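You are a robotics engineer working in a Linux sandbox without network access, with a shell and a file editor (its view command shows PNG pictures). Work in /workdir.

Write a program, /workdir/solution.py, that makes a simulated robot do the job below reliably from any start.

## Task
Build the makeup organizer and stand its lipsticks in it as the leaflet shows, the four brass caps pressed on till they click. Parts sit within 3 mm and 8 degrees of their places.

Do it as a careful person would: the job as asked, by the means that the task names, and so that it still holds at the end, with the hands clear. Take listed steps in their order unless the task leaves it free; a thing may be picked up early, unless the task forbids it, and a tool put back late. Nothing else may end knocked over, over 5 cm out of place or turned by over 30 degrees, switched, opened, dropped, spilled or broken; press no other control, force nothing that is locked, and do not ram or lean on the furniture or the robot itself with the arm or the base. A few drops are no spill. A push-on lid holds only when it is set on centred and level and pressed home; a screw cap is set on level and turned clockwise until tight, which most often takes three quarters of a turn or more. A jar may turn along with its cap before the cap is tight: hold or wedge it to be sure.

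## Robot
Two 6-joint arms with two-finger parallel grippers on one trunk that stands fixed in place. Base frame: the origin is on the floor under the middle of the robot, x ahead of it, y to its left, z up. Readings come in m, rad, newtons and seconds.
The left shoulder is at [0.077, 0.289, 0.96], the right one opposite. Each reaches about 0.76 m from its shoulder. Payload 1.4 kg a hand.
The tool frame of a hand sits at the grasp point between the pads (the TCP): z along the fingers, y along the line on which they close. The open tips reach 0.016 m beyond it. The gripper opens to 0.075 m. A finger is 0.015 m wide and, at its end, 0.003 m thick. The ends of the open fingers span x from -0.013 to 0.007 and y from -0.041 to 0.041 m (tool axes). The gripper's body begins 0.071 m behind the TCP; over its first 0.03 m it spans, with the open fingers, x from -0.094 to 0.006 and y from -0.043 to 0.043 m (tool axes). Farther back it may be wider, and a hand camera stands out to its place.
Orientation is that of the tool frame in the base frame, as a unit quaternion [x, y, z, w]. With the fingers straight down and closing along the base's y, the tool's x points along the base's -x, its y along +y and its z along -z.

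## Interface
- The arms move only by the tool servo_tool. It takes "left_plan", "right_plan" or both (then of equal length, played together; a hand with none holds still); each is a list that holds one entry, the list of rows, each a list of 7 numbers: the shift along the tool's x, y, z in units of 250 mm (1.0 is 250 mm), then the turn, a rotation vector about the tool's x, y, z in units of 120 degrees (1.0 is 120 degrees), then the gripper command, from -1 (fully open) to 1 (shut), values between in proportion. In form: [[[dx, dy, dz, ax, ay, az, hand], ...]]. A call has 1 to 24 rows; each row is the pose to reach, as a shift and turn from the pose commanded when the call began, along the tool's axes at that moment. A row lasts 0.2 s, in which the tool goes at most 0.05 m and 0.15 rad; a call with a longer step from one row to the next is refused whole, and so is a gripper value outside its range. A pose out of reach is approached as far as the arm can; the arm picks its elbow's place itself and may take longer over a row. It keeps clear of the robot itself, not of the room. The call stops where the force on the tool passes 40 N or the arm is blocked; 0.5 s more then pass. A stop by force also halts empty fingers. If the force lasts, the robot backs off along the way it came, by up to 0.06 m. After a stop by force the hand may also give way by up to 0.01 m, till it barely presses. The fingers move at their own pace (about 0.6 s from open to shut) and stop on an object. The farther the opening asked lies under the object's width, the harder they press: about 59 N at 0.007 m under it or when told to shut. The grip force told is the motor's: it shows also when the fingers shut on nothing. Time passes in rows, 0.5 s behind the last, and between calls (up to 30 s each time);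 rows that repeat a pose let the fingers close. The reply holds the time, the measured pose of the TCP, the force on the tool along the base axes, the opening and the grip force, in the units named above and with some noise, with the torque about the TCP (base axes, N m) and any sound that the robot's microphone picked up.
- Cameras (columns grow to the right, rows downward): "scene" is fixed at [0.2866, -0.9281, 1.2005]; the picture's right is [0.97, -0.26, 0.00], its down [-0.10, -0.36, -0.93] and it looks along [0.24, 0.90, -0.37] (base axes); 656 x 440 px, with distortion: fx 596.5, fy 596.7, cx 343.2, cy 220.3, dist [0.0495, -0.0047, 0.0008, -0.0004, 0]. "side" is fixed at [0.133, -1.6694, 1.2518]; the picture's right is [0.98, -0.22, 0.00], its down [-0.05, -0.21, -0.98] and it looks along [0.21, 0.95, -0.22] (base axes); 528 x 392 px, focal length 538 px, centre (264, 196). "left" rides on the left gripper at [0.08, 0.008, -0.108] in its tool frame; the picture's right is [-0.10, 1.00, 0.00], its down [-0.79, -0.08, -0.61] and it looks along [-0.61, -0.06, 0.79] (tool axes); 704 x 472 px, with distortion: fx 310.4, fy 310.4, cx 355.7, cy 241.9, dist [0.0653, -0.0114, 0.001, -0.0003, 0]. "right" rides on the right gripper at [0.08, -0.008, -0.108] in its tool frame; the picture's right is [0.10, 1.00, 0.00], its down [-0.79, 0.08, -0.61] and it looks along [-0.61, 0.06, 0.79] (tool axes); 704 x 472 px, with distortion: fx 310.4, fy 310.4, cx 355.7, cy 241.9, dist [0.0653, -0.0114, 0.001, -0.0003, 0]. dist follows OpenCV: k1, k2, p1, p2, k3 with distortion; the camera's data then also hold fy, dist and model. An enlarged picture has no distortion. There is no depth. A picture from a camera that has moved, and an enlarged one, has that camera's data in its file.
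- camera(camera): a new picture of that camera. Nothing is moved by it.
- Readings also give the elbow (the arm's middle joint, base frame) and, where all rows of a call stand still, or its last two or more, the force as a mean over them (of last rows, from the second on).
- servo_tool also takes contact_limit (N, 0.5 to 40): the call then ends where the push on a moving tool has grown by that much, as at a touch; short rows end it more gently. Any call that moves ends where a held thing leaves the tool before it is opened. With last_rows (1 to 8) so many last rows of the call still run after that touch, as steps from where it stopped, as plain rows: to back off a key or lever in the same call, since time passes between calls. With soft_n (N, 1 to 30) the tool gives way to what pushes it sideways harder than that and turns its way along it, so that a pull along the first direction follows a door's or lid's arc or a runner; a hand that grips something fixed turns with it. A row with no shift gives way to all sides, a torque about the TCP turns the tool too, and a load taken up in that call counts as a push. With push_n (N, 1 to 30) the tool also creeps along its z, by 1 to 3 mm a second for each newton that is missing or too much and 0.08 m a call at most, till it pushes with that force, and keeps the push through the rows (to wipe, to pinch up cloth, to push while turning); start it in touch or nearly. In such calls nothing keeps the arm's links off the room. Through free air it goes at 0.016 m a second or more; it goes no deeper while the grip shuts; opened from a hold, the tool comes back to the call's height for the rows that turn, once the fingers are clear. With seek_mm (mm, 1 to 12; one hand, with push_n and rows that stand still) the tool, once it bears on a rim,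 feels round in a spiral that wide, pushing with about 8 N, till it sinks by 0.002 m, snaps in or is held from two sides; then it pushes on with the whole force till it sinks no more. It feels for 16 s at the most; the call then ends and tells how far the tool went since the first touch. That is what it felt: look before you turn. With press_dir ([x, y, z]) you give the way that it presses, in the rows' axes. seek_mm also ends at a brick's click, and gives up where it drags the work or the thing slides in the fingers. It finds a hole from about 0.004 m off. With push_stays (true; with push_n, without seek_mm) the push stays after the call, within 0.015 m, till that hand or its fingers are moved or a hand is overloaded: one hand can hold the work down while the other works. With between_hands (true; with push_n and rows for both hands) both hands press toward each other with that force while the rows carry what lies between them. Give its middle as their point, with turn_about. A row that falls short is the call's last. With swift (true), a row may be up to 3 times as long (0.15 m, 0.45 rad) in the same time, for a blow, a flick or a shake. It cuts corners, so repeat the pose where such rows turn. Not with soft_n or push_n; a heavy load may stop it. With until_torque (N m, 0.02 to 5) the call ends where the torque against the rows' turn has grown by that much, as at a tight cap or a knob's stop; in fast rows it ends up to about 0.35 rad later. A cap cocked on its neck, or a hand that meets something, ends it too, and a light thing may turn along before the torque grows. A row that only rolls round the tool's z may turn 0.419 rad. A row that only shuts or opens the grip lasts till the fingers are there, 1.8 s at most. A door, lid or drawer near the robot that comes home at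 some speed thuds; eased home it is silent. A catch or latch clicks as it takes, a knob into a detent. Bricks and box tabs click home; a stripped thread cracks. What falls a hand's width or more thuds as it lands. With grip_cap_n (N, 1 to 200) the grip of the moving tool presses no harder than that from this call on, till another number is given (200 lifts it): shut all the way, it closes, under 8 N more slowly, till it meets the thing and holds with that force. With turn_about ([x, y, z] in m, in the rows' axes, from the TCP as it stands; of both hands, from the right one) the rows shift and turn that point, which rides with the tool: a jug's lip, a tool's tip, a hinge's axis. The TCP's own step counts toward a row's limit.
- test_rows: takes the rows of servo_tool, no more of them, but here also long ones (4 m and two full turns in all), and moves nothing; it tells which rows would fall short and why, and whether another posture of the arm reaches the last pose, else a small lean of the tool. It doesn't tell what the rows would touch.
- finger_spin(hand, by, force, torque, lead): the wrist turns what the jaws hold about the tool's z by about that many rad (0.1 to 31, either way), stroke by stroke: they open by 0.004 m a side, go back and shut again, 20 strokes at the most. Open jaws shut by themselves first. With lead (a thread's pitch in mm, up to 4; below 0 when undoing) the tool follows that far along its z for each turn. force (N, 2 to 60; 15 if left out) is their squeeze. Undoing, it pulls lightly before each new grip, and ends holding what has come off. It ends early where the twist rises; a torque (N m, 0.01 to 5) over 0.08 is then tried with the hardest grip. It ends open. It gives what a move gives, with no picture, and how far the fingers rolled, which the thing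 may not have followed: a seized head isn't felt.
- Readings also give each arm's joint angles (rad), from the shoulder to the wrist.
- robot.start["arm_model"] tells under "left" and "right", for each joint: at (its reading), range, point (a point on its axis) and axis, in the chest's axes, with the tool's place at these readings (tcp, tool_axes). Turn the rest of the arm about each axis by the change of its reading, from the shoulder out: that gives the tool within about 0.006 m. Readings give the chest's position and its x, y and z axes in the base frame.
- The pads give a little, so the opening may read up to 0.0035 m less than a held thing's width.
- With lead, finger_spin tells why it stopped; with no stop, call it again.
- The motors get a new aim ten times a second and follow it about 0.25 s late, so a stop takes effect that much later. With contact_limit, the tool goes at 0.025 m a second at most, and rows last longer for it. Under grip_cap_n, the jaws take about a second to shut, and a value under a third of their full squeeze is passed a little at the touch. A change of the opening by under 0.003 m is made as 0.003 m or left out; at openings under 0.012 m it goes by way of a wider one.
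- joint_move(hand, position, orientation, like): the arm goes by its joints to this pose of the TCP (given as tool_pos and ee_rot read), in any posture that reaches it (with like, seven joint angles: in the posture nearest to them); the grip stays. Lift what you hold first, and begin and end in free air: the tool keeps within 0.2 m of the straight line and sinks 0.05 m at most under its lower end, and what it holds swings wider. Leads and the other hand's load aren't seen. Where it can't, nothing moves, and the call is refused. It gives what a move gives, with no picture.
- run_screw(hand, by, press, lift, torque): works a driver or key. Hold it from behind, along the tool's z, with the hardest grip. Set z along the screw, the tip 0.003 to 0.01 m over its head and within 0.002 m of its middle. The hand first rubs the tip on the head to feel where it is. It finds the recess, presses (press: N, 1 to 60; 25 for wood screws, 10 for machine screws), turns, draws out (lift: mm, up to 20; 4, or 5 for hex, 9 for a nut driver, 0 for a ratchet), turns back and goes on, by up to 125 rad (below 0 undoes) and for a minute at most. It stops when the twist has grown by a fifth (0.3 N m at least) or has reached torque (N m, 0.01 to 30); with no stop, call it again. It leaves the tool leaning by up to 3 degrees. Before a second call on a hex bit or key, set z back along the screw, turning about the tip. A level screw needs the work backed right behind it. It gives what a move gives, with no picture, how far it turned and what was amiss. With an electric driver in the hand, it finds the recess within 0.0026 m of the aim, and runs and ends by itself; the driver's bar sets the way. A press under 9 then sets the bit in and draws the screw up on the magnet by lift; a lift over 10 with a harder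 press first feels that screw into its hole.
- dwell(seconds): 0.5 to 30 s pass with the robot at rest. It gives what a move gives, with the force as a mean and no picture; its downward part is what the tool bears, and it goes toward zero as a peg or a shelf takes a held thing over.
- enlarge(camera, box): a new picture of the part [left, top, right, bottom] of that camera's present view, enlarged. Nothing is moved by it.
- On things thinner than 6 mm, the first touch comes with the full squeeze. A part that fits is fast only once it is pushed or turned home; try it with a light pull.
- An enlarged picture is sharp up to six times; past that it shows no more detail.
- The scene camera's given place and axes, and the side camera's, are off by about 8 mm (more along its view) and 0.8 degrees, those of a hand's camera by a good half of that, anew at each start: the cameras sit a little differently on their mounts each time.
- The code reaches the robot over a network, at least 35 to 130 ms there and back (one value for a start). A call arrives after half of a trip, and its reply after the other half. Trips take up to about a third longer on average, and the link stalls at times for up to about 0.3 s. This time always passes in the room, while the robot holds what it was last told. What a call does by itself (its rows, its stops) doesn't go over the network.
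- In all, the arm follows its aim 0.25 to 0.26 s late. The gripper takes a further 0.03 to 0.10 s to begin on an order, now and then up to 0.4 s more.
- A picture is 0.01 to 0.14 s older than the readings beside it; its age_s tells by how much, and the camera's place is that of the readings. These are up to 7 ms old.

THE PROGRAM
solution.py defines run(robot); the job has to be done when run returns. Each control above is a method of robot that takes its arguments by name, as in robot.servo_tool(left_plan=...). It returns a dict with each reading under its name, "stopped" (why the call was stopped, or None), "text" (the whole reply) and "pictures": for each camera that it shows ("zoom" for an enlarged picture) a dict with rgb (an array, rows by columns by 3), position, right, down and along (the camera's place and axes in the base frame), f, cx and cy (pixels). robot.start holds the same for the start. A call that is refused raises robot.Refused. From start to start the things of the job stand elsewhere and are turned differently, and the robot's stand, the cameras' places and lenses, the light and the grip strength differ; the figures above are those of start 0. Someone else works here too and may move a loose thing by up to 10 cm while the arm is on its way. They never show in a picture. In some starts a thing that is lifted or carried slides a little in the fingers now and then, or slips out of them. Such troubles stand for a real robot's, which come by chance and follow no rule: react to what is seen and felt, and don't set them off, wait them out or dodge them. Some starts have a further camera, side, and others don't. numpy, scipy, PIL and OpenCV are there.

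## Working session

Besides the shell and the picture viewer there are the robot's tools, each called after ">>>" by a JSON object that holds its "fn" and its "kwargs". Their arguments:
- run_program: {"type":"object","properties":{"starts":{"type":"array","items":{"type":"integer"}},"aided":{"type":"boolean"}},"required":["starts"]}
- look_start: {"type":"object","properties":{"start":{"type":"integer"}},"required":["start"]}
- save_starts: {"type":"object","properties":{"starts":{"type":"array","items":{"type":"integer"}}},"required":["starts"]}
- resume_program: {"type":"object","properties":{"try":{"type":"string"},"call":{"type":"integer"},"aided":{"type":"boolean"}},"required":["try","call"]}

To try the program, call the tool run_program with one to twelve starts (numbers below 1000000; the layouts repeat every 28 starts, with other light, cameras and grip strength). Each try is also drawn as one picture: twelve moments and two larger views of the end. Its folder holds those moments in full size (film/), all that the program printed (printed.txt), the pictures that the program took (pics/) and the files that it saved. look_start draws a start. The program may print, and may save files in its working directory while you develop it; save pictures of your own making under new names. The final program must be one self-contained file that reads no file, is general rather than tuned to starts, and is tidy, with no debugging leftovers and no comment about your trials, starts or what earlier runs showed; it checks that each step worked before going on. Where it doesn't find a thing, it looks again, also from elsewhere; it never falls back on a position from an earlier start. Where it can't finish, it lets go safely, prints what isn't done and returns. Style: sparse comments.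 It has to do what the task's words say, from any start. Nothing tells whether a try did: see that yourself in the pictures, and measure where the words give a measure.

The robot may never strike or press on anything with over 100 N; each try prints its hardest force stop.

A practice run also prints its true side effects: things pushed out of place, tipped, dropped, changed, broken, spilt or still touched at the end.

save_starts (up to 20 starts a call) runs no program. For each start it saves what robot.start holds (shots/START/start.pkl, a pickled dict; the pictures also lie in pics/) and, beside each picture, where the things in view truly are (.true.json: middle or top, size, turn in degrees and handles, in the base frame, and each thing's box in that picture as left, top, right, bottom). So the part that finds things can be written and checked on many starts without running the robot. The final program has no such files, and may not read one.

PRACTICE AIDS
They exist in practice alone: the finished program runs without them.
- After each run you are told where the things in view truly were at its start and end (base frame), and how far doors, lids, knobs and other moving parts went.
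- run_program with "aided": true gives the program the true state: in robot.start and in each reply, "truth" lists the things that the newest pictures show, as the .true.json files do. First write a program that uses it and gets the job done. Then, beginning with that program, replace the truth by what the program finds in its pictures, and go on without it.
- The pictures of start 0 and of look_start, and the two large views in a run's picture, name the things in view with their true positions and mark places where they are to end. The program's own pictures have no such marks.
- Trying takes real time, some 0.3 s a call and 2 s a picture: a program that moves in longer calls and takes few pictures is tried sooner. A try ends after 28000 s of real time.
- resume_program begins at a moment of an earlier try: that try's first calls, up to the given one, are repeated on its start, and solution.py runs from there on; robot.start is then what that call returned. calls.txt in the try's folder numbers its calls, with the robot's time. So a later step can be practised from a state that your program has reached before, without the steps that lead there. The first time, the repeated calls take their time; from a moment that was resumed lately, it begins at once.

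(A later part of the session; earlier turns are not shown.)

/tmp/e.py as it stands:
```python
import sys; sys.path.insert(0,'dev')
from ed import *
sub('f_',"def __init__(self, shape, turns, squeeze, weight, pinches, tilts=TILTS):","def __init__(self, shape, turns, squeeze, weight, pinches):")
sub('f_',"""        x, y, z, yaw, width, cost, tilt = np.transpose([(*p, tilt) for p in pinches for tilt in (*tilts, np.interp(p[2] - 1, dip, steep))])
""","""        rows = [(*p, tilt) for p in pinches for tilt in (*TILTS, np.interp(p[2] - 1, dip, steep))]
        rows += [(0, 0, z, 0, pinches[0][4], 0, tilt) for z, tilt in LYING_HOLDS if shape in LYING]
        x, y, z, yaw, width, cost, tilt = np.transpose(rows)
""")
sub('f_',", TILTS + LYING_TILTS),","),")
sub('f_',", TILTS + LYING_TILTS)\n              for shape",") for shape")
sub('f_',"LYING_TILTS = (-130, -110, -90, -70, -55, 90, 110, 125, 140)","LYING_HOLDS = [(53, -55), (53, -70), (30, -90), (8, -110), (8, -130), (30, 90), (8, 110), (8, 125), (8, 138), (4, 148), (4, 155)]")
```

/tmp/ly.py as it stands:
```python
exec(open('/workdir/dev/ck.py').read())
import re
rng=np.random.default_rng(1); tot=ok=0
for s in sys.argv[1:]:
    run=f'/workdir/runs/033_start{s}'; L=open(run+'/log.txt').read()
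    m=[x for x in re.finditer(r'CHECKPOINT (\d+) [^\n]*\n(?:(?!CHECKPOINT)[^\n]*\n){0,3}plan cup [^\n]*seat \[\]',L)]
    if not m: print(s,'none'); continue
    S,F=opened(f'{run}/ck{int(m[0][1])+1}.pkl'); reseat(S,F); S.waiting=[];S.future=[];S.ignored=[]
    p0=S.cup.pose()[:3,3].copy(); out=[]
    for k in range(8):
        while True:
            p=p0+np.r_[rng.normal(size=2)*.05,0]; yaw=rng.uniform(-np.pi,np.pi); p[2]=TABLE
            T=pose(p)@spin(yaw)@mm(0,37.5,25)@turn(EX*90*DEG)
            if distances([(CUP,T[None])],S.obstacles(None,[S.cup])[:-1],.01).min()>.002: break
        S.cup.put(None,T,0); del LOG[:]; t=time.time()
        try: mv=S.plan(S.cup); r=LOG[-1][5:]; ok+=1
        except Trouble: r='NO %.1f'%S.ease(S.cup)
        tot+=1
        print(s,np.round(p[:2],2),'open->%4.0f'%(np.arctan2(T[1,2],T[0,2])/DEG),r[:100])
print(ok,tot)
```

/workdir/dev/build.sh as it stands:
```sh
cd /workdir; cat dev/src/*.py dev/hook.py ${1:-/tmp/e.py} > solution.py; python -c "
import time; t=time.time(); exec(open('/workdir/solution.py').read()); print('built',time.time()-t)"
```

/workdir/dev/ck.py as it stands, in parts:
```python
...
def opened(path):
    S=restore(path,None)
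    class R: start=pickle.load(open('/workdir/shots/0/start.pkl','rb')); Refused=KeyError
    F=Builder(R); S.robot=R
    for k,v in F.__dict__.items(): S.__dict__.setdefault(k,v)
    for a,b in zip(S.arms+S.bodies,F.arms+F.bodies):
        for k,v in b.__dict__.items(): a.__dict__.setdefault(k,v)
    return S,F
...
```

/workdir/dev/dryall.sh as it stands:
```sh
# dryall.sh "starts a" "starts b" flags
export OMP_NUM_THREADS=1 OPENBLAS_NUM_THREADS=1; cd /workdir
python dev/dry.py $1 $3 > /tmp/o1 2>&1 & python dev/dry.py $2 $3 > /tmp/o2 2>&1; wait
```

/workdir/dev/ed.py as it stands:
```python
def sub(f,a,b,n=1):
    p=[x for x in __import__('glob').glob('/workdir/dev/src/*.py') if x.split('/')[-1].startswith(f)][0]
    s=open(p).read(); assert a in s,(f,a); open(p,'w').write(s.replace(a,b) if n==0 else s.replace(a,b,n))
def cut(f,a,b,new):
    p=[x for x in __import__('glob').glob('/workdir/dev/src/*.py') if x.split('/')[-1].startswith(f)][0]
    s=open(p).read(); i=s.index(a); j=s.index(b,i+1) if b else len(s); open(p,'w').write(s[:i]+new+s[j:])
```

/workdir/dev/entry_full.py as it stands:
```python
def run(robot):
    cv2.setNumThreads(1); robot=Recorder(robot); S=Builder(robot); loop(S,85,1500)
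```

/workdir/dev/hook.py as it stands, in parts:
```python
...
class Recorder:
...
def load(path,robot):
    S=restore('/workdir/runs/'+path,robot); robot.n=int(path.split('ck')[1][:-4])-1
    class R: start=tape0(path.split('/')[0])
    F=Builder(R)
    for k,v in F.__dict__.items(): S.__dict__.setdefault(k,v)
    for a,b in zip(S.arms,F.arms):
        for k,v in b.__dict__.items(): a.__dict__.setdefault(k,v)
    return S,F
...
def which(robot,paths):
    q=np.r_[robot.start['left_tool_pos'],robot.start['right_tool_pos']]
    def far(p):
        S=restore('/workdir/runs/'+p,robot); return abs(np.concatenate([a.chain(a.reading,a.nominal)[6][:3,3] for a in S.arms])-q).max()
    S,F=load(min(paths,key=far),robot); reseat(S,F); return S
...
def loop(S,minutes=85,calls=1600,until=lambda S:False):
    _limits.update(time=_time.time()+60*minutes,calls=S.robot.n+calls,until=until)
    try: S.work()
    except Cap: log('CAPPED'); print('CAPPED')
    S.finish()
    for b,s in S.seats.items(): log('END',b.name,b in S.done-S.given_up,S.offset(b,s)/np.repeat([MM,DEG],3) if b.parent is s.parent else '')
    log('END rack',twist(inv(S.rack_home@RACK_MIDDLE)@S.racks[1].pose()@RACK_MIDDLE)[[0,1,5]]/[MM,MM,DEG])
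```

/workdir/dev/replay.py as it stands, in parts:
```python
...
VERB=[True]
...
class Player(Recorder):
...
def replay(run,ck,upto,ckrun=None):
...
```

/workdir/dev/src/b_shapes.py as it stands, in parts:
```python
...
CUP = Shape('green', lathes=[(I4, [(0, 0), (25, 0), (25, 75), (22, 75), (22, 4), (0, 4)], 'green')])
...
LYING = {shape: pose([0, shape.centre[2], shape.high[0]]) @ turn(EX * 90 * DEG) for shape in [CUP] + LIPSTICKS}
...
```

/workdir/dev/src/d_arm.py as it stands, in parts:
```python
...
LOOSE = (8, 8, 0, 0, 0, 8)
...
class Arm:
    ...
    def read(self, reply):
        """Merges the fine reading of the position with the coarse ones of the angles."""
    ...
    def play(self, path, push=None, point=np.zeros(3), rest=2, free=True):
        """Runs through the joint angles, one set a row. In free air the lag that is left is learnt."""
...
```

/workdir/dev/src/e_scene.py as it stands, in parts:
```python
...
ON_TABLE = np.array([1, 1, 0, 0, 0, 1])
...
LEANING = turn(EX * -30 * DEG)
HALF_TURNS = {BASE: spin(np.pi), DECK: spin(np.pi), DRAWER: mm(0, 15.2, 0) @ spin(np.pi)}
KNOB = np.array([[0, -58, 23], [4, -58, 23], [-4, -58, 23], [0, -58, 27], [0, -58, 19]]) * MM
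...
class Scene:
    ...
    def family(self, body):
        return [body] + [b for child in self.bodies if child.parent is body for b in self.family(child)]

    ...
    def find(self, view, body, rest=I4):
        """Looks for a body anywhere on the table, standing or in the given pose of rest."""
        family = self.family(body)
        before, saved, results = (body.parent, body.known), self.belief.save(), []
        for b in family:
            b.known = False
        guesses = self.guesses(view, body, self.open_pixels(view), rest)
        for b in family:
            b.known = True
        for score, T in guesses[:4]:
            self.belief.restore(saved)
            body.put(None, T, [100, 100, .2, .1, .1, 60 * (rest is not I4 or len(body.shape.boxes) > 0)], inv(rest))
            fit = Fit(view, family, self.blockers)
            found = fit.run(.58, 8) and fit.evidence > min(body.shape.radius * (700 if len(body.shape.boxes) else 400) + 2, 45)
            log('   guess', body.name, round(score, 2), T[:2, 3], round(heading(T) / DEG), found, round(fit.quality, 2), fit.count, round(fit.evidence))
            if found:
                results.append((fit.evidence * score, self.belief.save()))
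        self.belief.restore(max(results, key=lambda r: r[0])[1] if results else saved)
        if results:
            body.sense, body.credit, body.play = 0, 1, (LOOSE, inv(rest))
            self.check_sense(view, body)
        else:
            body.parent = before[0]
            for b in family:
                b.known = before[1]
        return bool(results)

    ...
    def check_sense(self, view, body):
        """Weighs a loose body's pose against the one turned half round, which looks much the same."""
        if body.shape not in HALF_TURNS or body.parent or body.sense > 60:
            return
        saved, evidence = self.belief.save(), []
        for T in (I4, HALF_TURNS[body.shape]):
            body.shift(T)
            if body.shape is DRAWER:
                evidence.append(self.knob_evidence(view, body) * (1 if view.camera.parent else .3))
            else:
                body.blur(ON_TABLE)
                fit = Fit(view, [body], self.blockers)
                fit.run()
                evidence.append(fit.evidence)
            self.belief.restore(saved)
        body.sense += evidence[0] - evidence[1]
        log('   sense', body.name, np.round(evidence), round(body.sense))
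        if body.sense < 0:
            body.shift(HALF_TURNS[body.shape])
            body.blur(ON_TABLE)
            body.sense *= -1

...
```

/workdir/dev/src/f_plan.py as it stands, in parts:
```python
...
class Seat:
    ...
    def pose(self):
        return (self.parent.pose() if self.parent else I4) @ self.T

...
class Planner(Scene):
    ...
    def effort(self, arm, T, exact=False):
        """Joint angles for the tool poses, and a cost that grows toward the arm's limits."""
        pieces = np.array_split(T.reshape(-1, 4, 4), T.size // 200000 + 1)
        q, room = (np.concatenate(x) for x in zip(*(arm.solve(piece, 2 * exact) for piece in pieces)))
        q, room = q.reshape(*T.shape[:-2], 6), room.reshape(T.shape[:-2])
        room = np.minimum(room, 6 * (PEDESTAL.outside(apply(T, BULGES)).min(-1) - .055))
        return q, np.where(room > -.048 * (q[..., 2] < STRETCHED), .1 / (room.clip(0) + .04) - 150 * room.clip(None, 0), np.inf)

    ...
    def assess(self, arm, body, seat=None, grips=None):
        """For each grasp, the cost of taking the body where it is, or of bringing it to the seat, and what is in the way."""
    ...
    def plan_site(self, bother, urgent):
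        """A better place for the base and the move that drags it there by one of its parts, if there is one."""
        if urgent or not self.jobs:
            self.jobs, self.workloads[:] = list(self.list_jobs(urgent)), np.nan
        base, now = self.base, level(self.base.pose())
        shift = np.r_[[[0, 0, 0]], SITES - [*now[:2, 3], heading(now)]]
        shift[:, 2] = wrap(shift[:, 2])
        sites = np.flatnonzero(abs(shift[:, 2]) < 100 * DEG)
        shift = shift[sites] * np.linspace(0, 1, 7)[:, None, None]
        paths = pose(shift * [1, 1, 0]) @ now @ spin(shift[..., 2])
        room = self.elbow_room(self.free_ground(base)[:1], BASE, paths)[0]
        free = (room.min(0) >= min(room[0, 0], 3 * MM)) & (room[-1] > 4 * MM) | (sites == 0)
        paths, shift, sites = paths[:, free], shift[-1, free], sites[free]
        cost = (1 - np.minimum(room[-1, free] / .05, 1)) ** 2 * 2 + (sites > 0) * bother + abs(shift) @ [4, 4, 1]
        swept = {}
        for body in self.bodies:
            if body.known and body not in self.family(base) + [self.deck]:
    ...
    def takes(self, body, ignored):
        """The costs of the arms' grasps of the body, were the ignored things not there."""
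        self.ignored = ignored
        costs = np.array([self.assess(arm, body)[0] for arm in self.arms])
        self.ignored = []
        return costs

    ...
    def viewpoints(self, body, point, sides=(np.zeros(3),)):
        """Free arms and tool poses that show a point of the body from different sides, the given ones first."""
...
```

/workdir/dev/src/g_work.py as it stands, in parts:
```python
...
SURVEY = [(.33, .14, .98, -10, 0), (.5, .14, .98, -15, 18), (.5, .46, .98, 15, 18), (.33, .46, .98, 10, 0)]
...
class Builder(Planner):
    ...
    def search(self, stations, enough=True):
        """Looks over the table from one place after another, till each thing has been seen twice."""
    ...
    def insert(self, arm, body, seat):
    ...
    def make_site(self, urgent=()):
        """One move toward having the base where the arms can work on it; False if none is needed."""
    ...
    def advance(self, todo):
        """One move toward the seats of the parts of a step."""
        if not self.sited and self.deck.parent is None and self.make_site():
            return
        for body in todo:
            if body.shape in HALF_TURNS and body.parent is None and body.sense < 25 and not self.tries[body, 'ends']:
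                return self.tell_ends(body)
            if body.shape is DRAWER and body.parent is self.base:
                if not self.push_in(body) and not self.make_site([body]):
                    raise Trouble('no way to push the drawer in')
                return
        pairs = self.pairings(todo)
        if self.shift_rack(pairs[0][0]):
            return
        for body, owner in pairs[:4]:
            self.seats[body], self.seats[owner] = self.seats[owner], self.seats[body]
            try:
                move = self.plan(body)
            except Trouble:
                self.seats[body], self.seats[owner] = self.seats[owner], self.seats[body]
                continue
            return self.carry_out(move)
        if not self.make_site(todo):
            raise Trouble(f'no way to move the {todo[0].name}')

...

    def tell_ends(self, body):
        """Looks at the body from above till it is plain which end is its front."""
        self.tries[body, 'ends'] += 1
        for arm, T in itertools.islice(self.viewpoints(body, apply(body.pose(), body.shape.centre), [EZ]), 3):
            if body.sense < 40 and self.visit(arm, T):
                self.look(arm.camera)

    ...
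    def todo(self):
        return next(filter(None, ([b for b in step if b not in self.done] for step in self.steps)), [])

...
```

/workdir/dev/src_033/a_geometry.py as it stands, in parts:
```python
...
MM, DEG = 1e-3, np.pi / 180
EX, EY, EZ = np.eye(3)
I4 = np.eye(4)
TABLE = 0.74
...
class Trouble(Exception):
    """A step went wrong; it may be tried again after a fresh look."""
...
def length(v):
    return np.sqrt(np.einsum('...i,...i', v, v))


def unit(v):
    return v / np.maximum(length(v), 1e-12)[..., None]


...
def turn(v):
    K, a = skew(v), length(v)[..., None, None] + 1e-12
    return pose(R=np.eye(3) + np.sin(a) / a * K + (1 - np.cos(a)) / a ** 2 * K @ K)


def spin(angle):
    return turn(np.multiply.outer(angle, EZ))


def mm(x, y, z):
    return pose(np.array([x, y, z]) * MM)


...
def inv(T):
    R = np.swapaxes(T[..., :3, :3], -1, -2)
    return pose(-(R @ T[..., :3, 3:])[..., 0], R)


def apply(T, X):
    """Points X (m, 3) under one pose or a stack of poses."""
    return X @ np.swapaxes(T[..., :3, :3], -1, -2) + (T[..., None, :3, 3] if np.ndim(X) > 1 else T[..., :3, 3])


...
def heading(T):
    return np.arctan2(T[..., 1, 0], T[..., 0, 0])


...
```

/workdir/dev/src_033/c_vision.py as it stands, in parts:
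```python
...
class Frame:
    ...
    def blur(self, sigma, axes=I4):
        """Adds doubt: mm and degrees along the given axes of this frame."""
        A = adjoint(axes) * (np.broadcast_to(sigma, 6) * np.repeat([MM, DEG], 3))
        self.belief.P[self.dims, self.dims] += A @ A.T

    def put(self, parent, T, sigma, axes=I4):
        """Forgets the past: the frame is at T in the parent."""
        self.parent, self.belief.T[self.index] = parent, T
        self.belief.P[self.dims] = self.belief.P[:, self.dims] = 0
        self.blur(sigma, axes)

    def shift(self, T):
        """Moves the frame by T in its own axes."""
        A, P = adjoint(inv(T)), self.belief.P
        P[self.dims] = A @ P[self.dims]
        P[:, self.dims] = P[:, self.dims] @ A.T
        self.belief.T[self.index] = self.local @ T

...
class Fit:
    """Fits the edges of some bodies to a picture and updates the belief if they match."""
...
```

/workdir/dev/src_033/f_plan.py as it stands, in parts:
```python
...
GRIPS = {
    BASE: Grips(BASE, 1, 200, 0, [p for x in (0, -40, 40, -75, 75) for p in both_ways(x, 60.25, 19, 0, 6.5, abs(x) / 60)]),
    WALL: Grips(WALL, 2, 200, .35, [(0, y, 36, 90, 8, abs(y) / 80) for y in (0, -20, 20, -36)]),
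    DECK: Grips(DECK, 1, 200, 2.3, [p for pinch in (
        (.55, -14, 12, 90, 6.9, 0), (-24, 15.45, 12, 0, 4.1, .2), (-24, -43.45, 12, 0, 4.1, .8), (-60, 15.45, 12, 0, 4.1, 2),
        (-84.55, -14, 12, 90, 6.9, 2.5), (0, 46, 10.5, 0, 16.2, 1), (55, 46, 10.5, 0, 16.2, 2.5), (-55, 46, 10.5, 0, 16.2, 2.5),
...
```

```bash
cd /workdir; cat >> /tmp/ly.py <<'EOF'
g=GRIPS[CUP]; print(np.round(np.arccos(-g.T[:,0,2,2])/DEG), len(g.T))
for p,yaw in (((.72,-.31),-24),((.67,-.33),79),((.69,-.23),-46),((.66,-.5),-106)):
    T=pose([*p,TABLE])@spin((yaw+90)*DEG)@LYING[CUP]; S.cup.put(None,T,0); S.ignored=S.lipsticks+[S.leaflet]
    a=S.arms[1]; e=S.effort(a,T@g.T,True)[1]; c,w=S.assess(a,S.cup)
    print(p,yaw,np.isfinite(e).sum(),[(i,j,round(e[i,j],1),[getattr(t,'name',t) for t in w.get((i,j),'?')]) for i,j in zip(*np.nonzero(np.isfinite(e)))][:14],c.min())
EOF
python /tmp/ly.py 155 2>&1 | tail -7
```

```text
1 8
[ 40.  28.  15.   0.  10.  20.  28.  35.  42.  47.  51.  54.  57.  61.  65.  70.  75.  72.  40.  28.  15.   0.  10.  20.  28.  35.  42.  47.  51.  54.  57.  61.  65.  70.  75.  74.  55.  70.  90. 110. 130.  90. 110.
 125. 138. 148. 155.] 47
(0.72, -0.31) -24 42 [(np.int64(39), np.int64(12), np.float64(0.4), ['wall rack', 'mirror rack', 'mirror', 'table']), (np.int64(40), np.int64(11), np.float64(0.5), ['mirror rack', 'mirror', 'table']), (np.int64(40), np.int64(12), np.float64(0.6), ['wall rack', 'mirror rack', 'mirror', 'table']), (np.int64(43), np.int64(0), np.float64(0.7), ['wall rack', 'mirror rack', 'mirror', 'table']), (np.int64(43), np.int64(19), np.float64(4.8), ['mirror']), (np.int64(43), np.int64(20), np.float64(0.7), ['mirror', 'table']), (np.int64(43), np.int64(21), np.float64(0.4), ['mirror rack', 'mirror', 'table']), (np.int64(43), np.int64(22), np.float64(0.4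), ['mirror rack', 'mirror', 'table']), (np.int64(43), np.int64(23), np.float64(0.4), ['mirror rack', 'mirror', 'table']), (np.int64(44), np.int64(0), np.float64(0.3), ['wall rack', 'mirror rack', 'mirror', 'table']), (np.int64(44), np.int64(1), np.float64(0.6), ['wall rack', 'mirror rack', 'mirror', 'table']), (np.int64(44), np.int64(17), np.float64(4.3), []), (np.int64(44), np.int64(18), np.float64(0.6), ['mirror']), (np.int64(44), np.int64(19), np.float64(0.4), ['mirror'])] 9.03838975378243
(0.67, -0.33) 79 109 [(np.int64(9), np.int64(13), np.float64(8.8), ['base', 'deck', 'drawer', 'wall', 'cap', 'table']), (np.int64(10), np.int64(12), np.float64(4.2), ['base', 'deck', 'drawer', 'wall', 'cap', 'cap', 'table']), (np.int64(10), np.int64(13), np.float64(1.3), ['base', 'deck', 'drawer', 'wall', 'cap', 'table']), (np.int64(11), np.int64(12), np.float64(1.2), ['base', 'deck', 'drawer', 'wall', 'cap', 'cap', 'table']), (np.int64(11), np.int64(13), np.float64(0.7), ['base', 'deck', 'drawer', 'wall', 'cap', 'table']), (np.int64(11), np.int64(14), np.float64(2.0), ['mirror rack', 'table']), (np.int64(12), np.int64(12), np.float64(0.8), ['base', 'deck', 'drawer', 'wall', 'cap', 'cap', 'table']), (np.int64(12), np.int64(13), np.float64(0.5), ['base', 'deck', 'drawer', 'wall', 'cap', 'table']), (np.int64(12), np.int64(14), np.float64(0.9), ['mirror rack', 'table']), (np.int64(13), np.int64(12), np.float64(0.5), ['base', 'deck', 'drawer', 'wall', 'cap', 'cap', 'table']), (np.int64(13), np.int64(13), np.float64(0.4), ['base', 'deck', 'drawer', 'mirror rack', 'wall', 'cap', 'table']), (np.int64(13), np.int64(14), np.float64(0.5), ['mirror rack', 'table']), (np.int64(13), np.int64(15), np.float64(6.5), ['mirror rack', 'table']), (np.int64(14), np.int64(11), np.float64(1.9), ['base',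 'deck', 'drawer', 'wall rack', 'wall', 'cap', 'cap', 'table'])] inf
(0.69, -0.23) -46 43 [(np.int64(38), np.int64(11), np.float64(0.5), ['mirror rack', 'mirror', 'table']), (np.int64(38), np.int64(12), np.float64(0.5), ['wall rack', 'mirror rack', 'mirror', 'table']), (np.int64(39), np.int64(9), np.float64(1.3), ['deck', 'mirror', 'cap', 'table']), (np.int64(39), np.int64(10), np.float64(0.5), ['base', 'deck', 'mirror', 'cap', 'table']), (np.int64(39), np.int64(11), np.float64(0.3), ['deck', 'wall rack', 'mirror', 'cap', 'table']), (np.int64(39), np.int64(12), np.float64(2.4), ['base', 'deck', 'wall rack', 'mirror rack', 'mirror', 'cap', 'table']), (np.int64(40), np.int64(8), np.float64(1.7), ['base', 'deck', 'drawer', 'wall', 'cap', 'table']), (np.int64(40), np.int64(9), np.float64(0.7), ['base', 'deck', 'drawer', 'wall', 'cap', 'table']), (np.int64(40), np.int64(10), np.float64(0.4), ['base', 'deck', 'drawer', 'wall', 'cap', 'cap', 'table']), (np.int64(40), np.int64(11), np.float64(0.3), ['base', 'deck', 'drawer', 'wall', 'cap', 'cap', 'table']), (np.int64(40), np.int64(12), np.float64(1.1), ['base', 'deck', 'drawer', 'wall rack', 'mirror rack', 'wall', 'cap', 'cap', 'table']), (np.int64(41), np.int64(0), np.float64(1.0), ['wall rack', 'mirror rack', 'mirror', 'table']), (np.int64(41), np.int64(22), np.float64(0.9), ['mirror rack', 'mirror', 'table']), (np.int64(41), np.int64(23), np.float64(0.5), ['mirror rack', 'mirror', 'table'])] inf
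(0.66, -0.5) -106 115 [(np.int64(0), np.int64(9), np.float64(8.0), ['table']), (np.int64(0), np.int64(10), np.float64(1.3), ['table']), (np.int64(0), np.int64(11), np.float64(1.1), ['table']), (np.int64(0), np.int64(12), np.float64(1.6), ['table']), (np.int64(0), np.int64(13), np.float64(3.5), ['?']), (np.int64(10), np.int64(23), np.float64(5.5), ['table']), (np.int64(11), np.int64(0), np.float64(5.4), [None, 'table']), (np.int64(11), np.int64(22), np.float64(8.4), ['table']), (np.int64(11), np.int64(23), np.float64(1.3), ['table']), (np.int64(12), np.int64(0), np.float64(1.4), [None, 'table']), (np.int64(12), np.int64(22), np.float64(1.7), ['table']), (np.int64(12), np.int64(23), np.float64(0.8), ['table']), (np.int64(13), np.int64(0), np.float64(0.7), ['table']), (np.int64(13), np.int64(22), np.float64(0.7), ['table'])] inf
```

```bash
cd /workdir; nproc; python - <<'EOF'
p='dev/hook.py'; s=open(p).read()
s=s.replace("""    for a,b in zip(S.arms,F.arms):
        for k,v in b.__dict__""","""    for a,b in zip(S.arms+S.bodies,F.arms+F.bodies):
        for k,v in b.__dict__""")
open(p,'w').write(s)
EOF
sh dev/dryall.sh "13 19" "21 4" "-s4"; cat /tmp/o1 /tmp/o2
cat > dev/entry_res.py <<'EOF'
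def run(robot):
    cv2.setNumThreads(1); robot=Recorder(robot); S=which(robot,['033_start161/ck692.pkl']); S.sought=set(); S.move=None; loop(S,30,400)
EOF
sh dev/build.sh dev/entry_res.py
```

```text
2
13 ok parks 4 drags 1 base 0.44 -0.02 169 rack 0.42/1 worst 4.3 red lipst 73s  
19 ok parks 4 drags 1 base 0.46 0.04 -80 rack 0.36/3 worst 5.8 long divi 42s  
21 ok parks 5 drags 1 base 0.46 -0.04 0 rack 0.27/2 worst 4.6 long divi 50s  
4 ok parks 2 drags 1 base 0.46 -0.00 -89 rack 0.32/2 worst 4.8 long divi 53s  
built 0.9912109375
```

```bash
cd /workdir; export OMP_NUM_THREADS=1 OPENBLAS_NUM_THREADS=1; nohup nice python dev/dry.py 0 1 2 3 5 6 7 8 9 10 11 12 14 15 16 17 18 20 22 23 24 25 26 27 -s4 > /tmp/o1 2>&1 &
```

```text
(no output)
```

>>> {"fn": "resume_program", "kwargs": {"try": "033_start161", "call": 691, "aided": true}}

```text
start 161: the program ran to its end; ended at 2202 s after 425 calls; force stops 0; side effects: none; picture: runs/034_start161/film.png
truly, at the start (base frame, m): organizer base middle [0.557, -0.108, 0.78], turned 95.0 degrees; bamboo wall panel middle [0.472, -0.296, 0.773], turned -97.0 degrees; bamboo wall panel middle [0.466, -0.341, 0.773], turned -97.0 degrees; bamboo wall panel middle [0.461, -0.385, 0.773], turned -97.0 degrees; organizer deck middle [0.573, 0.218, 0.755], turned -90.0 degrees; small pink drawer middle [0.402, 0.272, 0.763], turned -89.0 degrees; small pink drawer middle [0.381, 0.133, 0.763], turned -103.0 degrees; long divider middle [0.681, -0.318, 0.762], turned 12.0 degrees; short divider middle [0.456, -0.425, 0.762], turned -97.0 degrees; short divider middle [0.451, -0.465, 0.762], turned -97.0 degrees; framed mirror panel middle [0.72, -0.31, 0.8], turned -78.0 degrees; green brush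 cup middle [0.671, -0.536, 0.777], turned 133.0 degrees; red lipstick tube middle [0.407, -0.092, 0.778], turned -163.0 degrees; purple lipstick tube middle [0.333, -0.449, 0.778], turned 160.0 degrees; orange lipstick tube middle [0.423, -0.224, 0.778], turned -175.0 degrees; brass rod cap middle [0.314, -0.549, 0.747], turned 8.0 degrees
truly, at the end (base frame, m): organizer base middle [0.44, -0.051, 0.78], turned 1.0 degrees; bamboo wall panel middle [0.54, -0.05, 0.776], turned 1.0 degrees; bamboo wall panel middle [0.34, -0.052, 0.776], turned 1.0 degrees; bamboo wall panel middle [0.44, -0.051, 0.776], turned 1.0 degrees; organizer deck middle [0.441, -0.05, 0.819], turned 1.0 degrees; small pink drawer middle [0.491, -0.055, 0.777], turned 1.0 degrees; small pink drawer middle [0.391, -0.057, 0.777], turned 1.0 degrees; long divider middle [0.399, -0.065, 0.829], turned 91.0 degrees; short divider middle [0.413, -0.064, 0.829], turned 1.0 degrees; short divider middle [0.385, -0.065, 0.829], turned 0.0 degrees; framed mirror panel middle [0.441, -0.005, 0.867], turned 1.0 degrees; green brush cup middle [0.664, -0.615, 0.765], turned 174.0 degrees; red lipstick tube middle [0.37, -0.079, 0.85], turned -150.0 degrees; purple lipstick tube middle [0.399, -0.079, 0.85], turned 130.0 degrees; orange lipstick tube middle [0.333, -0.331, 0.778], turned -175.0 degrees; brass rod cap middle [0.317, -0.002, 0.819], turned -170.0 degrees
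Trouble: no way to move the cup
Trouble: no free route for the left arm
Trouble: no way to move the cup
Trouble: no way to move the cup
Trouble: no way to move the cup
Trouble: the right arm was stopped: stopped in row 5 (right hand): the arm was blocked; the commanded pose is now the measured one
Trouble: no free route for the left arm
Trouble: no way to move the cup
Trouble: no free route for the left arm
Trouble: no way to move the cup
Trouble: the right arm was stopped: stopped in row 5 (right hand): the arm was blocked; the commanded pose is now the measured one
Trouble: no way to move the cup
Trouble: no way to move the cup
Trouble: no way to move the cup
Trouble: the right arm was stopped: stopped in row 5 (right hand): the arm was blocked; the commanded pose is now the measured one
CAPPED
Not done: cup, orange lipstick
Not done: the mirror's rack is not back in its place.
```

```bash
cd /workdir; cat /tmp/o1; grep -v "look \|picture\|drive\|passed\|watch\|scene \|cross\|in hand\|CHECKP" runs/034_start161/log.txt | cut -c1-170 | head -120
```

```text
0 ok parks 5 drags 1 base 0.46 -0.04 -100 rack 0.66/1 worst 4.0 long divi 58s  
1 ok parks 3 drags 1 base 0.46 0.06 -90 rack 0.43/1 worst 4.4 long divi 60s  
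2 ok parks 7 drags 2 base 0.52 0.08 169 rack 0.53/0 worst 6.0 wall righ 73s  
3 ok parks 5 drags 1 base 0.48 0.04 169 rack 0.65/1 worst 4.6 long divi 113s  
5 ok parks 9 drags 1 base 0.46 0.08 -79 rack 0.36/2 worst 6.1 long divi 80s  unknown 1
6 ok parks 5 drags 1 base 0.46 -0.04 -90 rack 0.51/2 worst 5.4 long divi 78s  
7 ok parks 5 drags 3 base 0.46 0.10 -179 rack 0.52/2 worst 3.5 long divi 82s  
8 ok parks 3 drags 2 base 0.44 -0.08 179 rack 0.44/2 worst 2.2 red lipst 67s  
9 ok parks 5 drags 2 base 0.48 -0.02 170 rack 0.77/2 worst 3.9 red lipst 100s  
10 ok parks 5 drags 1 base 0.48 -0.02 -89 rack 0.27/2 worst 4.4 wall righ 61s  
11 ok parks 4 drags 1 base 0.50 0.24 -70 rack 0.27/0 worst 2.8 long divi 30s  unknown 2
12 ok parks 11 drags 2 base 0.54 0.14 -50 rack 0.24/2 worst 5.1 long divi 92s  
14 ok parks 2 drags 1 base 0.46 -0.00 -9 rack 0.66/1 worst 3.1 long divi 72s  
15 ok parks 5 drags 1 base 0.46 -0.04 -99 rack 0.27/2 worst 3.5 long divi 94s  
16 ok parks 4 drags 1 base 0.46 -0.02 -89 rack 0.53/0 worst 3.8 long divi 72s  unknown 1
17 ok parks 4 drags 1 base 0.48 -0.06 -100 rack 0.65/1 worst 4.1 long divi 83s  
18 ok parks 2 drags 1 base 0.46 0.04 179 rack 0.40/1 worst 2.9 long divi 51s  
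20 ok parks 7 drags 1 base 0.46 -0.04 -100 rack 0.63/2 worst 6.9 long divi 113s  
22 ok parks 5 drags 1 base 0.46 0.02 -89 rack 0.36/3 worst 7.9 deck left 101s  
23 ok parks 7 drags 1 base 0.46 0.06 -80 rack 0.37/3 worst 6.2 long divi 67s  
24 ok parks 4 drags 1 base 0.46 -0.02 -90 rack 0.66/1 worst 4.8 long divi 77s  
25 ok parks 5 drags 1 base 0.46 0.06 -79 rack 0.36/2 worst 6.8 long divi 81s  
26 ok parks 3 drags 1 base 0.46 0.02 -89 rack 0.53/0 worst 4.1 wall righ 46s  
27 ok parks 4 drags 1 base 0.46 -0.08 -99 rack 0.00/0 worst 2.6 long divi 75s  
   guess cup 0.47 [ 0.69 -0.64] 0 False 0.26 74 -5
   guess cup 0.39 [ 0.67 -0.57] 0 False 0.26 71 -5
   guess cup 0.93 [ 0.69 -0.57] -4 False 0.74 45 17
   guess cup 0.89 [ 0.68 -0.64] 171 False 0.63 69 19
   guess cup 0.7 [ 0.66 -0.63] 127 False 0.63 75 19
   guess cup 0.69 [ 0.67 -0.56] 41 False 0.41 54 2
   guess cup 0.78 [ 0.69 -0.59] 0 False 0.31 41 -1
   guess cup 0.99 [ 0.69 -0.56] 8 False 0.65 34 12
   guess cup 0.96 [ 0.7  -0.56] -51 False 0.65 35 12
   guess cup 0.92 [ 0.69 -0.63] -170 False 0.52 56 10
   guess cup 0.87 [ 0.65 -0.58] 75 False 0.49 27 4
   guess cup 0.41 [ 0.68 -0.57] 0 False 0.32 58 -1
   guess cup 0.89 [ 0.69 -0.56] -5 False 0.59 47 13
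   guess cup 0.86 [ 0.68 -0.64] 170 False 0.58 65 17
   guess cup 0.67 [ 0.67 -0.55] 35 False 0.58 46 12
   guess cup 0.64 [ 0.71 -0.61] -146 False 0.58 67 17
   guess cup 0.55 [ 0.68 -0.58] 0 False 0.15 101 -20
   guess cup 0.93 [ 0.68 -0.64] 171 True 0.62 84 25
   guess cup 0.9 [ 0.68 -0.56] 2 False 0.57 64 17
   guess cup 0.69 [ 0.66 -0.63] 130 False 0.6 81 22
   faint cup
plan mirror right row 12 tilt 57 skew 16 10 cost 1.4 0.8 2.1 seat []
   faint mirror
took mirror miss 0.6 gap 4.6 56.2
   caught 2 [-1.5  -0.82  1.04  0.12  0.35  0.05]
placed mirror [-0.11  0.01  0.02 -0.42  0.07  0.01]
site: stay 55.0 best 55.0 ideal 55.0
TROUBLE no way to move the cup 
site: stay 55.2 best 54.5 ideal 53.2 left deck [ 0.46 -0.02] 0 []
TROUBLE no free route for the left arm 
site: stay 55.3 best 54.7 ideal 53.3 right deck [ 0.46 -0.04] 0 []
   faint deck
   faint mirror
took deck miss 0.9 gap 15.6 56.1
dragged base [ 0.17 -0.76 -0.04 -0.66  0.54  1.06]
   faint cap
now at [ 0.46 -0.04  0.74] 1.1047773286369926
   faint drawer
   inspected drawer 1 True [ 1.72 -0.38  0.97 -0.76 -0.25 -0.01] [0.33 0.31 0.21 0.2  0.2  0.33]
   inspected drawer 1 True [ 0.43 -0.84 -0.34 -0.27  2.42  0.06] [0.42 0.28 0.16 0.16 0.16 0.4 ]
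site: stay 54.0 best 54.0 ideal 54.0
TROUBLE no way to move the cup 
site: stay 53.9 best 51.1 ideal 49.9 right deck [ 0.46 -0.04] 0 []
   faint cap
   faint mirror
took deck miss 0.9 gap 15.6 55.8
dragged base [ 0.07 -3.51  0.13 -1.14  0.06  0.82]
   faint cap
now at [ 0.46 -0.04  0.74] 1.0565747714444593
   refit drawer
   faint drawer
   inspected drawer 1 True [ 2.48 -0.39  1.21 -0.83 -1.23 -0.13] [0.37 0.42 0.32 0.29 0.43 0.34]
   inspected drawer 1 True [ 0.83 -0.95 -0.94  0.21  2.49  1.14] [0.5  0.4  0.27 0.29 0.51 0.42]
site: stay 54.0 best 54.0 ideal 53.0
TROUBLE no way to move the cup 
site: stay 54.0 best 48.2 ideal 47.0 right deck [ 0.46 -0.04] 0 []
   faint cap
   faint mirror
took deck miss 0.5 gap 15.5 55.5
dragged base [-0.28 -4.25 -0.01 -1.22  0.18  0.59]
now at [ 0.46 -0.04  0.74] 1.1454675615137975
   faint drawer
   inspected drawer 1 False [ 2.83 -0.28  1.72 -1.07 -1.43  0.77] [0.37 0.45 0.37 0.31 0.46 0.34]
   inspected drawer 1 True [ 0.94 -1.1  -0.88  0.31  1.97  0.84] [0.52 0.45 0.33 0.32 0.52 0.46]
push right tilt 47 cost 0.7 []
   pushed [-0.99 -4.45 -0.19  0.16 -0.04  0.12]
   pushed [ 0.66 -0.11  0.69  0.29  0.76 -0.92]
   faint drawer
   faint drawer
   inspected drawer 1 True [ 0.95 -1.21 -0.81  0.01  0.07  0.  ] [0.25 0.21 0.1  0.1  0.1  0.27]
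site: stay 54.0 best 51.3 ideal 50.0 right deck [ 0.46 -0.04] 0 []
   faint cap
   faint mirror
took deck miss 1.1 gap 15.6 55.7
dragged base [ 1.08 -2.88  0.81 -0.9  -0.07  0.77]
now at [ 0.46 -0.04  0.74] 1.183806319793012
   inspected drawer 1 True [ 1.77 -1.18 -0.05 -0.32 -0.67 -0.  ] [0.34 0.37 0.24 0.26 0.44 0.31]
   inspected drawer 1 True [-0.52  0.03  0.43 -0.12  3.27  1.04] [0.32 0.33 0.27 0.28 0.44 0.27]
site: stay 54.0 best 54.0 ideal 53.0
TROUBLE no way to move the cup 
site: stay 53.8 best 48.0 ideal 46.8 right deck [ 0.46 -0.04] 0 []
   faint cap
   faint mirror
took deck miss 0.7 gap 15.5 56.1
EVENT 849 1508.2 stopped in row 5 (right hand): the arm was blocked; the commanded pose is now the measured one | None
TROUBLE the right arm was stopped: stopped in row 5 (right hand): the arm was blocked; the commanded pose is now the measured one 
site: stay 54.0 best 48.2 ideal 47.0 left deck [ 0.46 -0.04] 0 []
TROUBLE no free route for the left arm 
site: stay 54.1 best 48.3 ideal 47.1 right deck [ 0.46 -0.04] 0 []
   faint cap
   faint mirror
took deck miss 0.9 gap 15.5 56.0
dragged base [ 1.11 -5.94  0.75 -1.46  0.07  0.29]
now at [ 0.46 -0.04  0.74] 0.927893944753788
   inspected drawer 1 True [ 0.96 -1.33 -1.68  0.6  -1.19 -2.32] [0.41 0.57 0.36 0.41 0.53 0.4 ]
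   inspected drawer 1 True [ 0.28 -0.03 -0.71  0.72  2.84  1.64] [0.44 0.42 0.36 0.34 0.54 0.33]
site: stay 53.8 best 51.0 ideal 49.8 right deck [ 0.46 -0.04] 0 []
   faint cap
   faint mirror
took deck miss 0.7 gap 15.6 55.7
dragged base [ 1.26 -2.83  1.19 -0.85 -0.02  0.62]
   refit short divider
now at [ 0.46 -0.04  0.74] 0.9940644280412123
   faint drawer
   inspected drawer 1 True [ 0.23 -1.62 -3.08  1.59 -0.83 -2.64] [0.4  0.56 0.41 0.43 0.61 0.43]
   inspected drawer 1 True [ 0.71 -0.26 -1.02  0.92  2.39  1.65] [0.44 0.43 0.39 0.34 0.54 0.34]
site: stay 54.0 best 54.0 ideal 53.0
TROUBLE no way to move the cup 
site: stay 54.0 best 48.2 ideal 47.0 left deck [ 0.46 -0.04] 0 []
TROUBLE no free route for the left arm 
site: stay 54.0 best 48.2 ideal 47.0 right deck [ 0.46 -0.04] 0 []
took deck miss 0.4 gap 15.6 56.0
dragged base [-0.28 -4.94 -0.19 -1.66  0.27  0.62]
now at [ 0.46 -0.04  0.74] 1.0098048173046419
   inspected drawer 1 True [-0.41 -1.86 -4.13  2.17  0.08 -1.76] [0.38 0.51 0.42 0.43 0.62 0.41]
   inspected drawer 1 True [ 1.05 -0.29 -2.21  1.73  2.47  1.39] [0.5  0.44 0.42 0.34 0.53 0.41]
site: stay 54.0 best 51.2 ideal 50.0 right deck [ 0.46 -0.04] 0 []
   faint short divider
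   faint cap
took deck miss 0.9 gap 15.5 56.6
```

```bash
cd /workdir; cat > /tmp/e.py <<'EOF'
import sys; sys.path.insert(0,'dev')
from ed import *
sub('e_',"DRAWER: mm(0, 15.2, 0) @ spin(np.pi)}","DRAWER: mm(0, 15.2, 0) @ spin(np.pi),\n              **{shape: pose(2 * shape.centre) @ turn(EY * np.pi) for shape in LYING}}")
sub('e_',"""            found = fit.run(.58, 8) and fit.evidence > min(body.shape.radius * (700 if len(body.shape.boxes) else 400) + 2, 45)
""","""            found = fit.run(.58, 8) and fit.evidence > min(body.shape.radius * (700 if len(body.shape.boxes) else 400 if rest is I4 else 300) + 2, 45)
""")
sub('e_',"body.sense, body.credit, body.play = 0, 1, (LOOSE, inv(rest))","body.sense, body.credit, body.play = 99 * (body.shape in LYING and rest is I4), 1, (LOOSE, inv(rest))")
sub('e_',"""                body.blur(ON_TABLE)
                fit = Fit(view, [body], self.blockers)""","""                body.blur(ON_TABLE, body.play[1])
                fit = Fit(view, [body], self.blockers)""")
sub('e_',"""            body.blur(ON_TABLE)
            body.sense *= -1""","""            body.blur(ON_TABLE, body.play[1])
            body.sense *= -1""")
sub('g_',"body.sense < 25 and not self.tries[body, 'ends']:","body.sense < 25 and self.tries[body, 'ends'] < 3:")
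cut('g_',"    def tell_ends(self, body):","            if body.sense < 40",'''    def tell_ends(self, body):
        """Looks at the body from both ends till it is plain which is which."""
        self.tries[body, 'ends'] += 1
        sides = unit(np.outer([1, -1], body.pose()[:3, 1 + (body.shape in LYING)]) + 1.5 * EZ)
        for arm, T in itertools.islice(self.viewpoints(body, apply(body.pose(), body.shape.centre), sides), 3):
''')
sub('f_',"""        sites = np.flatnonzero(abs(shift[:, 2]) < 100 * DEG)
""","""        sites = np.flatnonzero((abs(shift[:, 2]) < 100 * DEG) & ((length(shift * [1, 1, .13]) > .018) | ~shift.any(1)))
""")
sub('g_',"""        if not self.make_site(todo):
            raise Trouble(f'no way to move the {todo[0].name}')""","""        hopeless = all(b.parent is None and self.takes(b, self.family(self.base)).min() == np.inf for b in todo)
        if hopeless or not self.make_site(todo):
            raise Trouble(f'no way to move the {todo[0].name}')""")
EOF
python /tmp/e.py
cat > /tmp/sv.py <<'EOF'
# survey replay: drawer sense evidence against the truth
exec(open('/workdir/dev/replay.py').read())
VERB[0]=False
out=[]
def log(*a):
    if a[0]=='   sense' and a[1]=='drawer': out.append('%d,%d'%tuple(a[2]))
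for run in sys.argv[1:]:
    R=Player(run,0,99); S=Builder(R); R.S=S; del out[:]
    try: S.search(SURVEY,False)
    except Halt: pass
    tr=[t for t in R.start['truth'] if 'drawer' in t['name']] if 'truth' in R.start else []
    print(run,' '.join(out),[(round(heading(b.pose())/DEG),round(b.sense)) for b in S.drawers if b.known],[t.get('turn',t.get('turned')) for t in tr],flush=True)
EOF
export OMP_NUM_THREADS=1 OPENBLAS_NUM_THREADS=1
(python /tmp/sv.py 033_start150 033_start153 033_start155 033_start163 > /tmp/a1 2>&1 &  python /tmp/sv.py 033_start158 033_start159 033_start160 033_start151 > /tmp/a2 2>&1; wait); cat /tmp/a1 /tmp/a2 | tail -20
```

```text
033_start150 0,-6 -4,0 8,0 0,-6 0,-20 40,0 0,-14 0,-17 0,0 [(102, 47), (-115, 67)] [None, None]
033_start153 0,-6 0,0 27,0 34,-20 [(-101, 59), (-177, 27)] [None, None]
033_start155 29,-20 33,0 0,0 40,0 35,0 [(-130, 88), (-85, 67)] [None, None]
033_start163 -20,17 0,0 0,0 0,-4 35,0 35,0 0,-20 [(-174, 72), (-159, 59)] [None, None]
033_start158 38,0 39,0 0,-14 [(-77, 78), (84, 14)] [None, None]
033_start159 0,40 0,0 0,-11 38,0 26,0 [(-82, 89), (-162, 26)] [None, None]
033_start160 0,-4 34,0 0,-17 0,-18 36,0 0,0 [(103, 22), (-85, 86)] [None, None]
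033_start151 0,-19 38,0 [(155, 19), (-75, 38)] [None, None]
```

```bash
cd /workdir; sh dev/dryall.sh "13" "21" "-s5"; cat /tmp/o1 /tmp/o2; rm -rf dev/src_035; cp -r dev/src dev/src_035; sh dev/build.sh dev/entry_full.py; df -h /workdir | tail -1
```

```text
13 ok parks 4 drags 1 base 0.44 -0.02 170 rack 0.52/1 worst 4.4 red lipst 99s  
21 ok parks 4 drags 1 base 0.46 -0.04 0 rack 0.27/2 worst 4.6 long divi 66s  
built 0.6501243114471436
/dev/vda        252G   20G   62G  24% /
```

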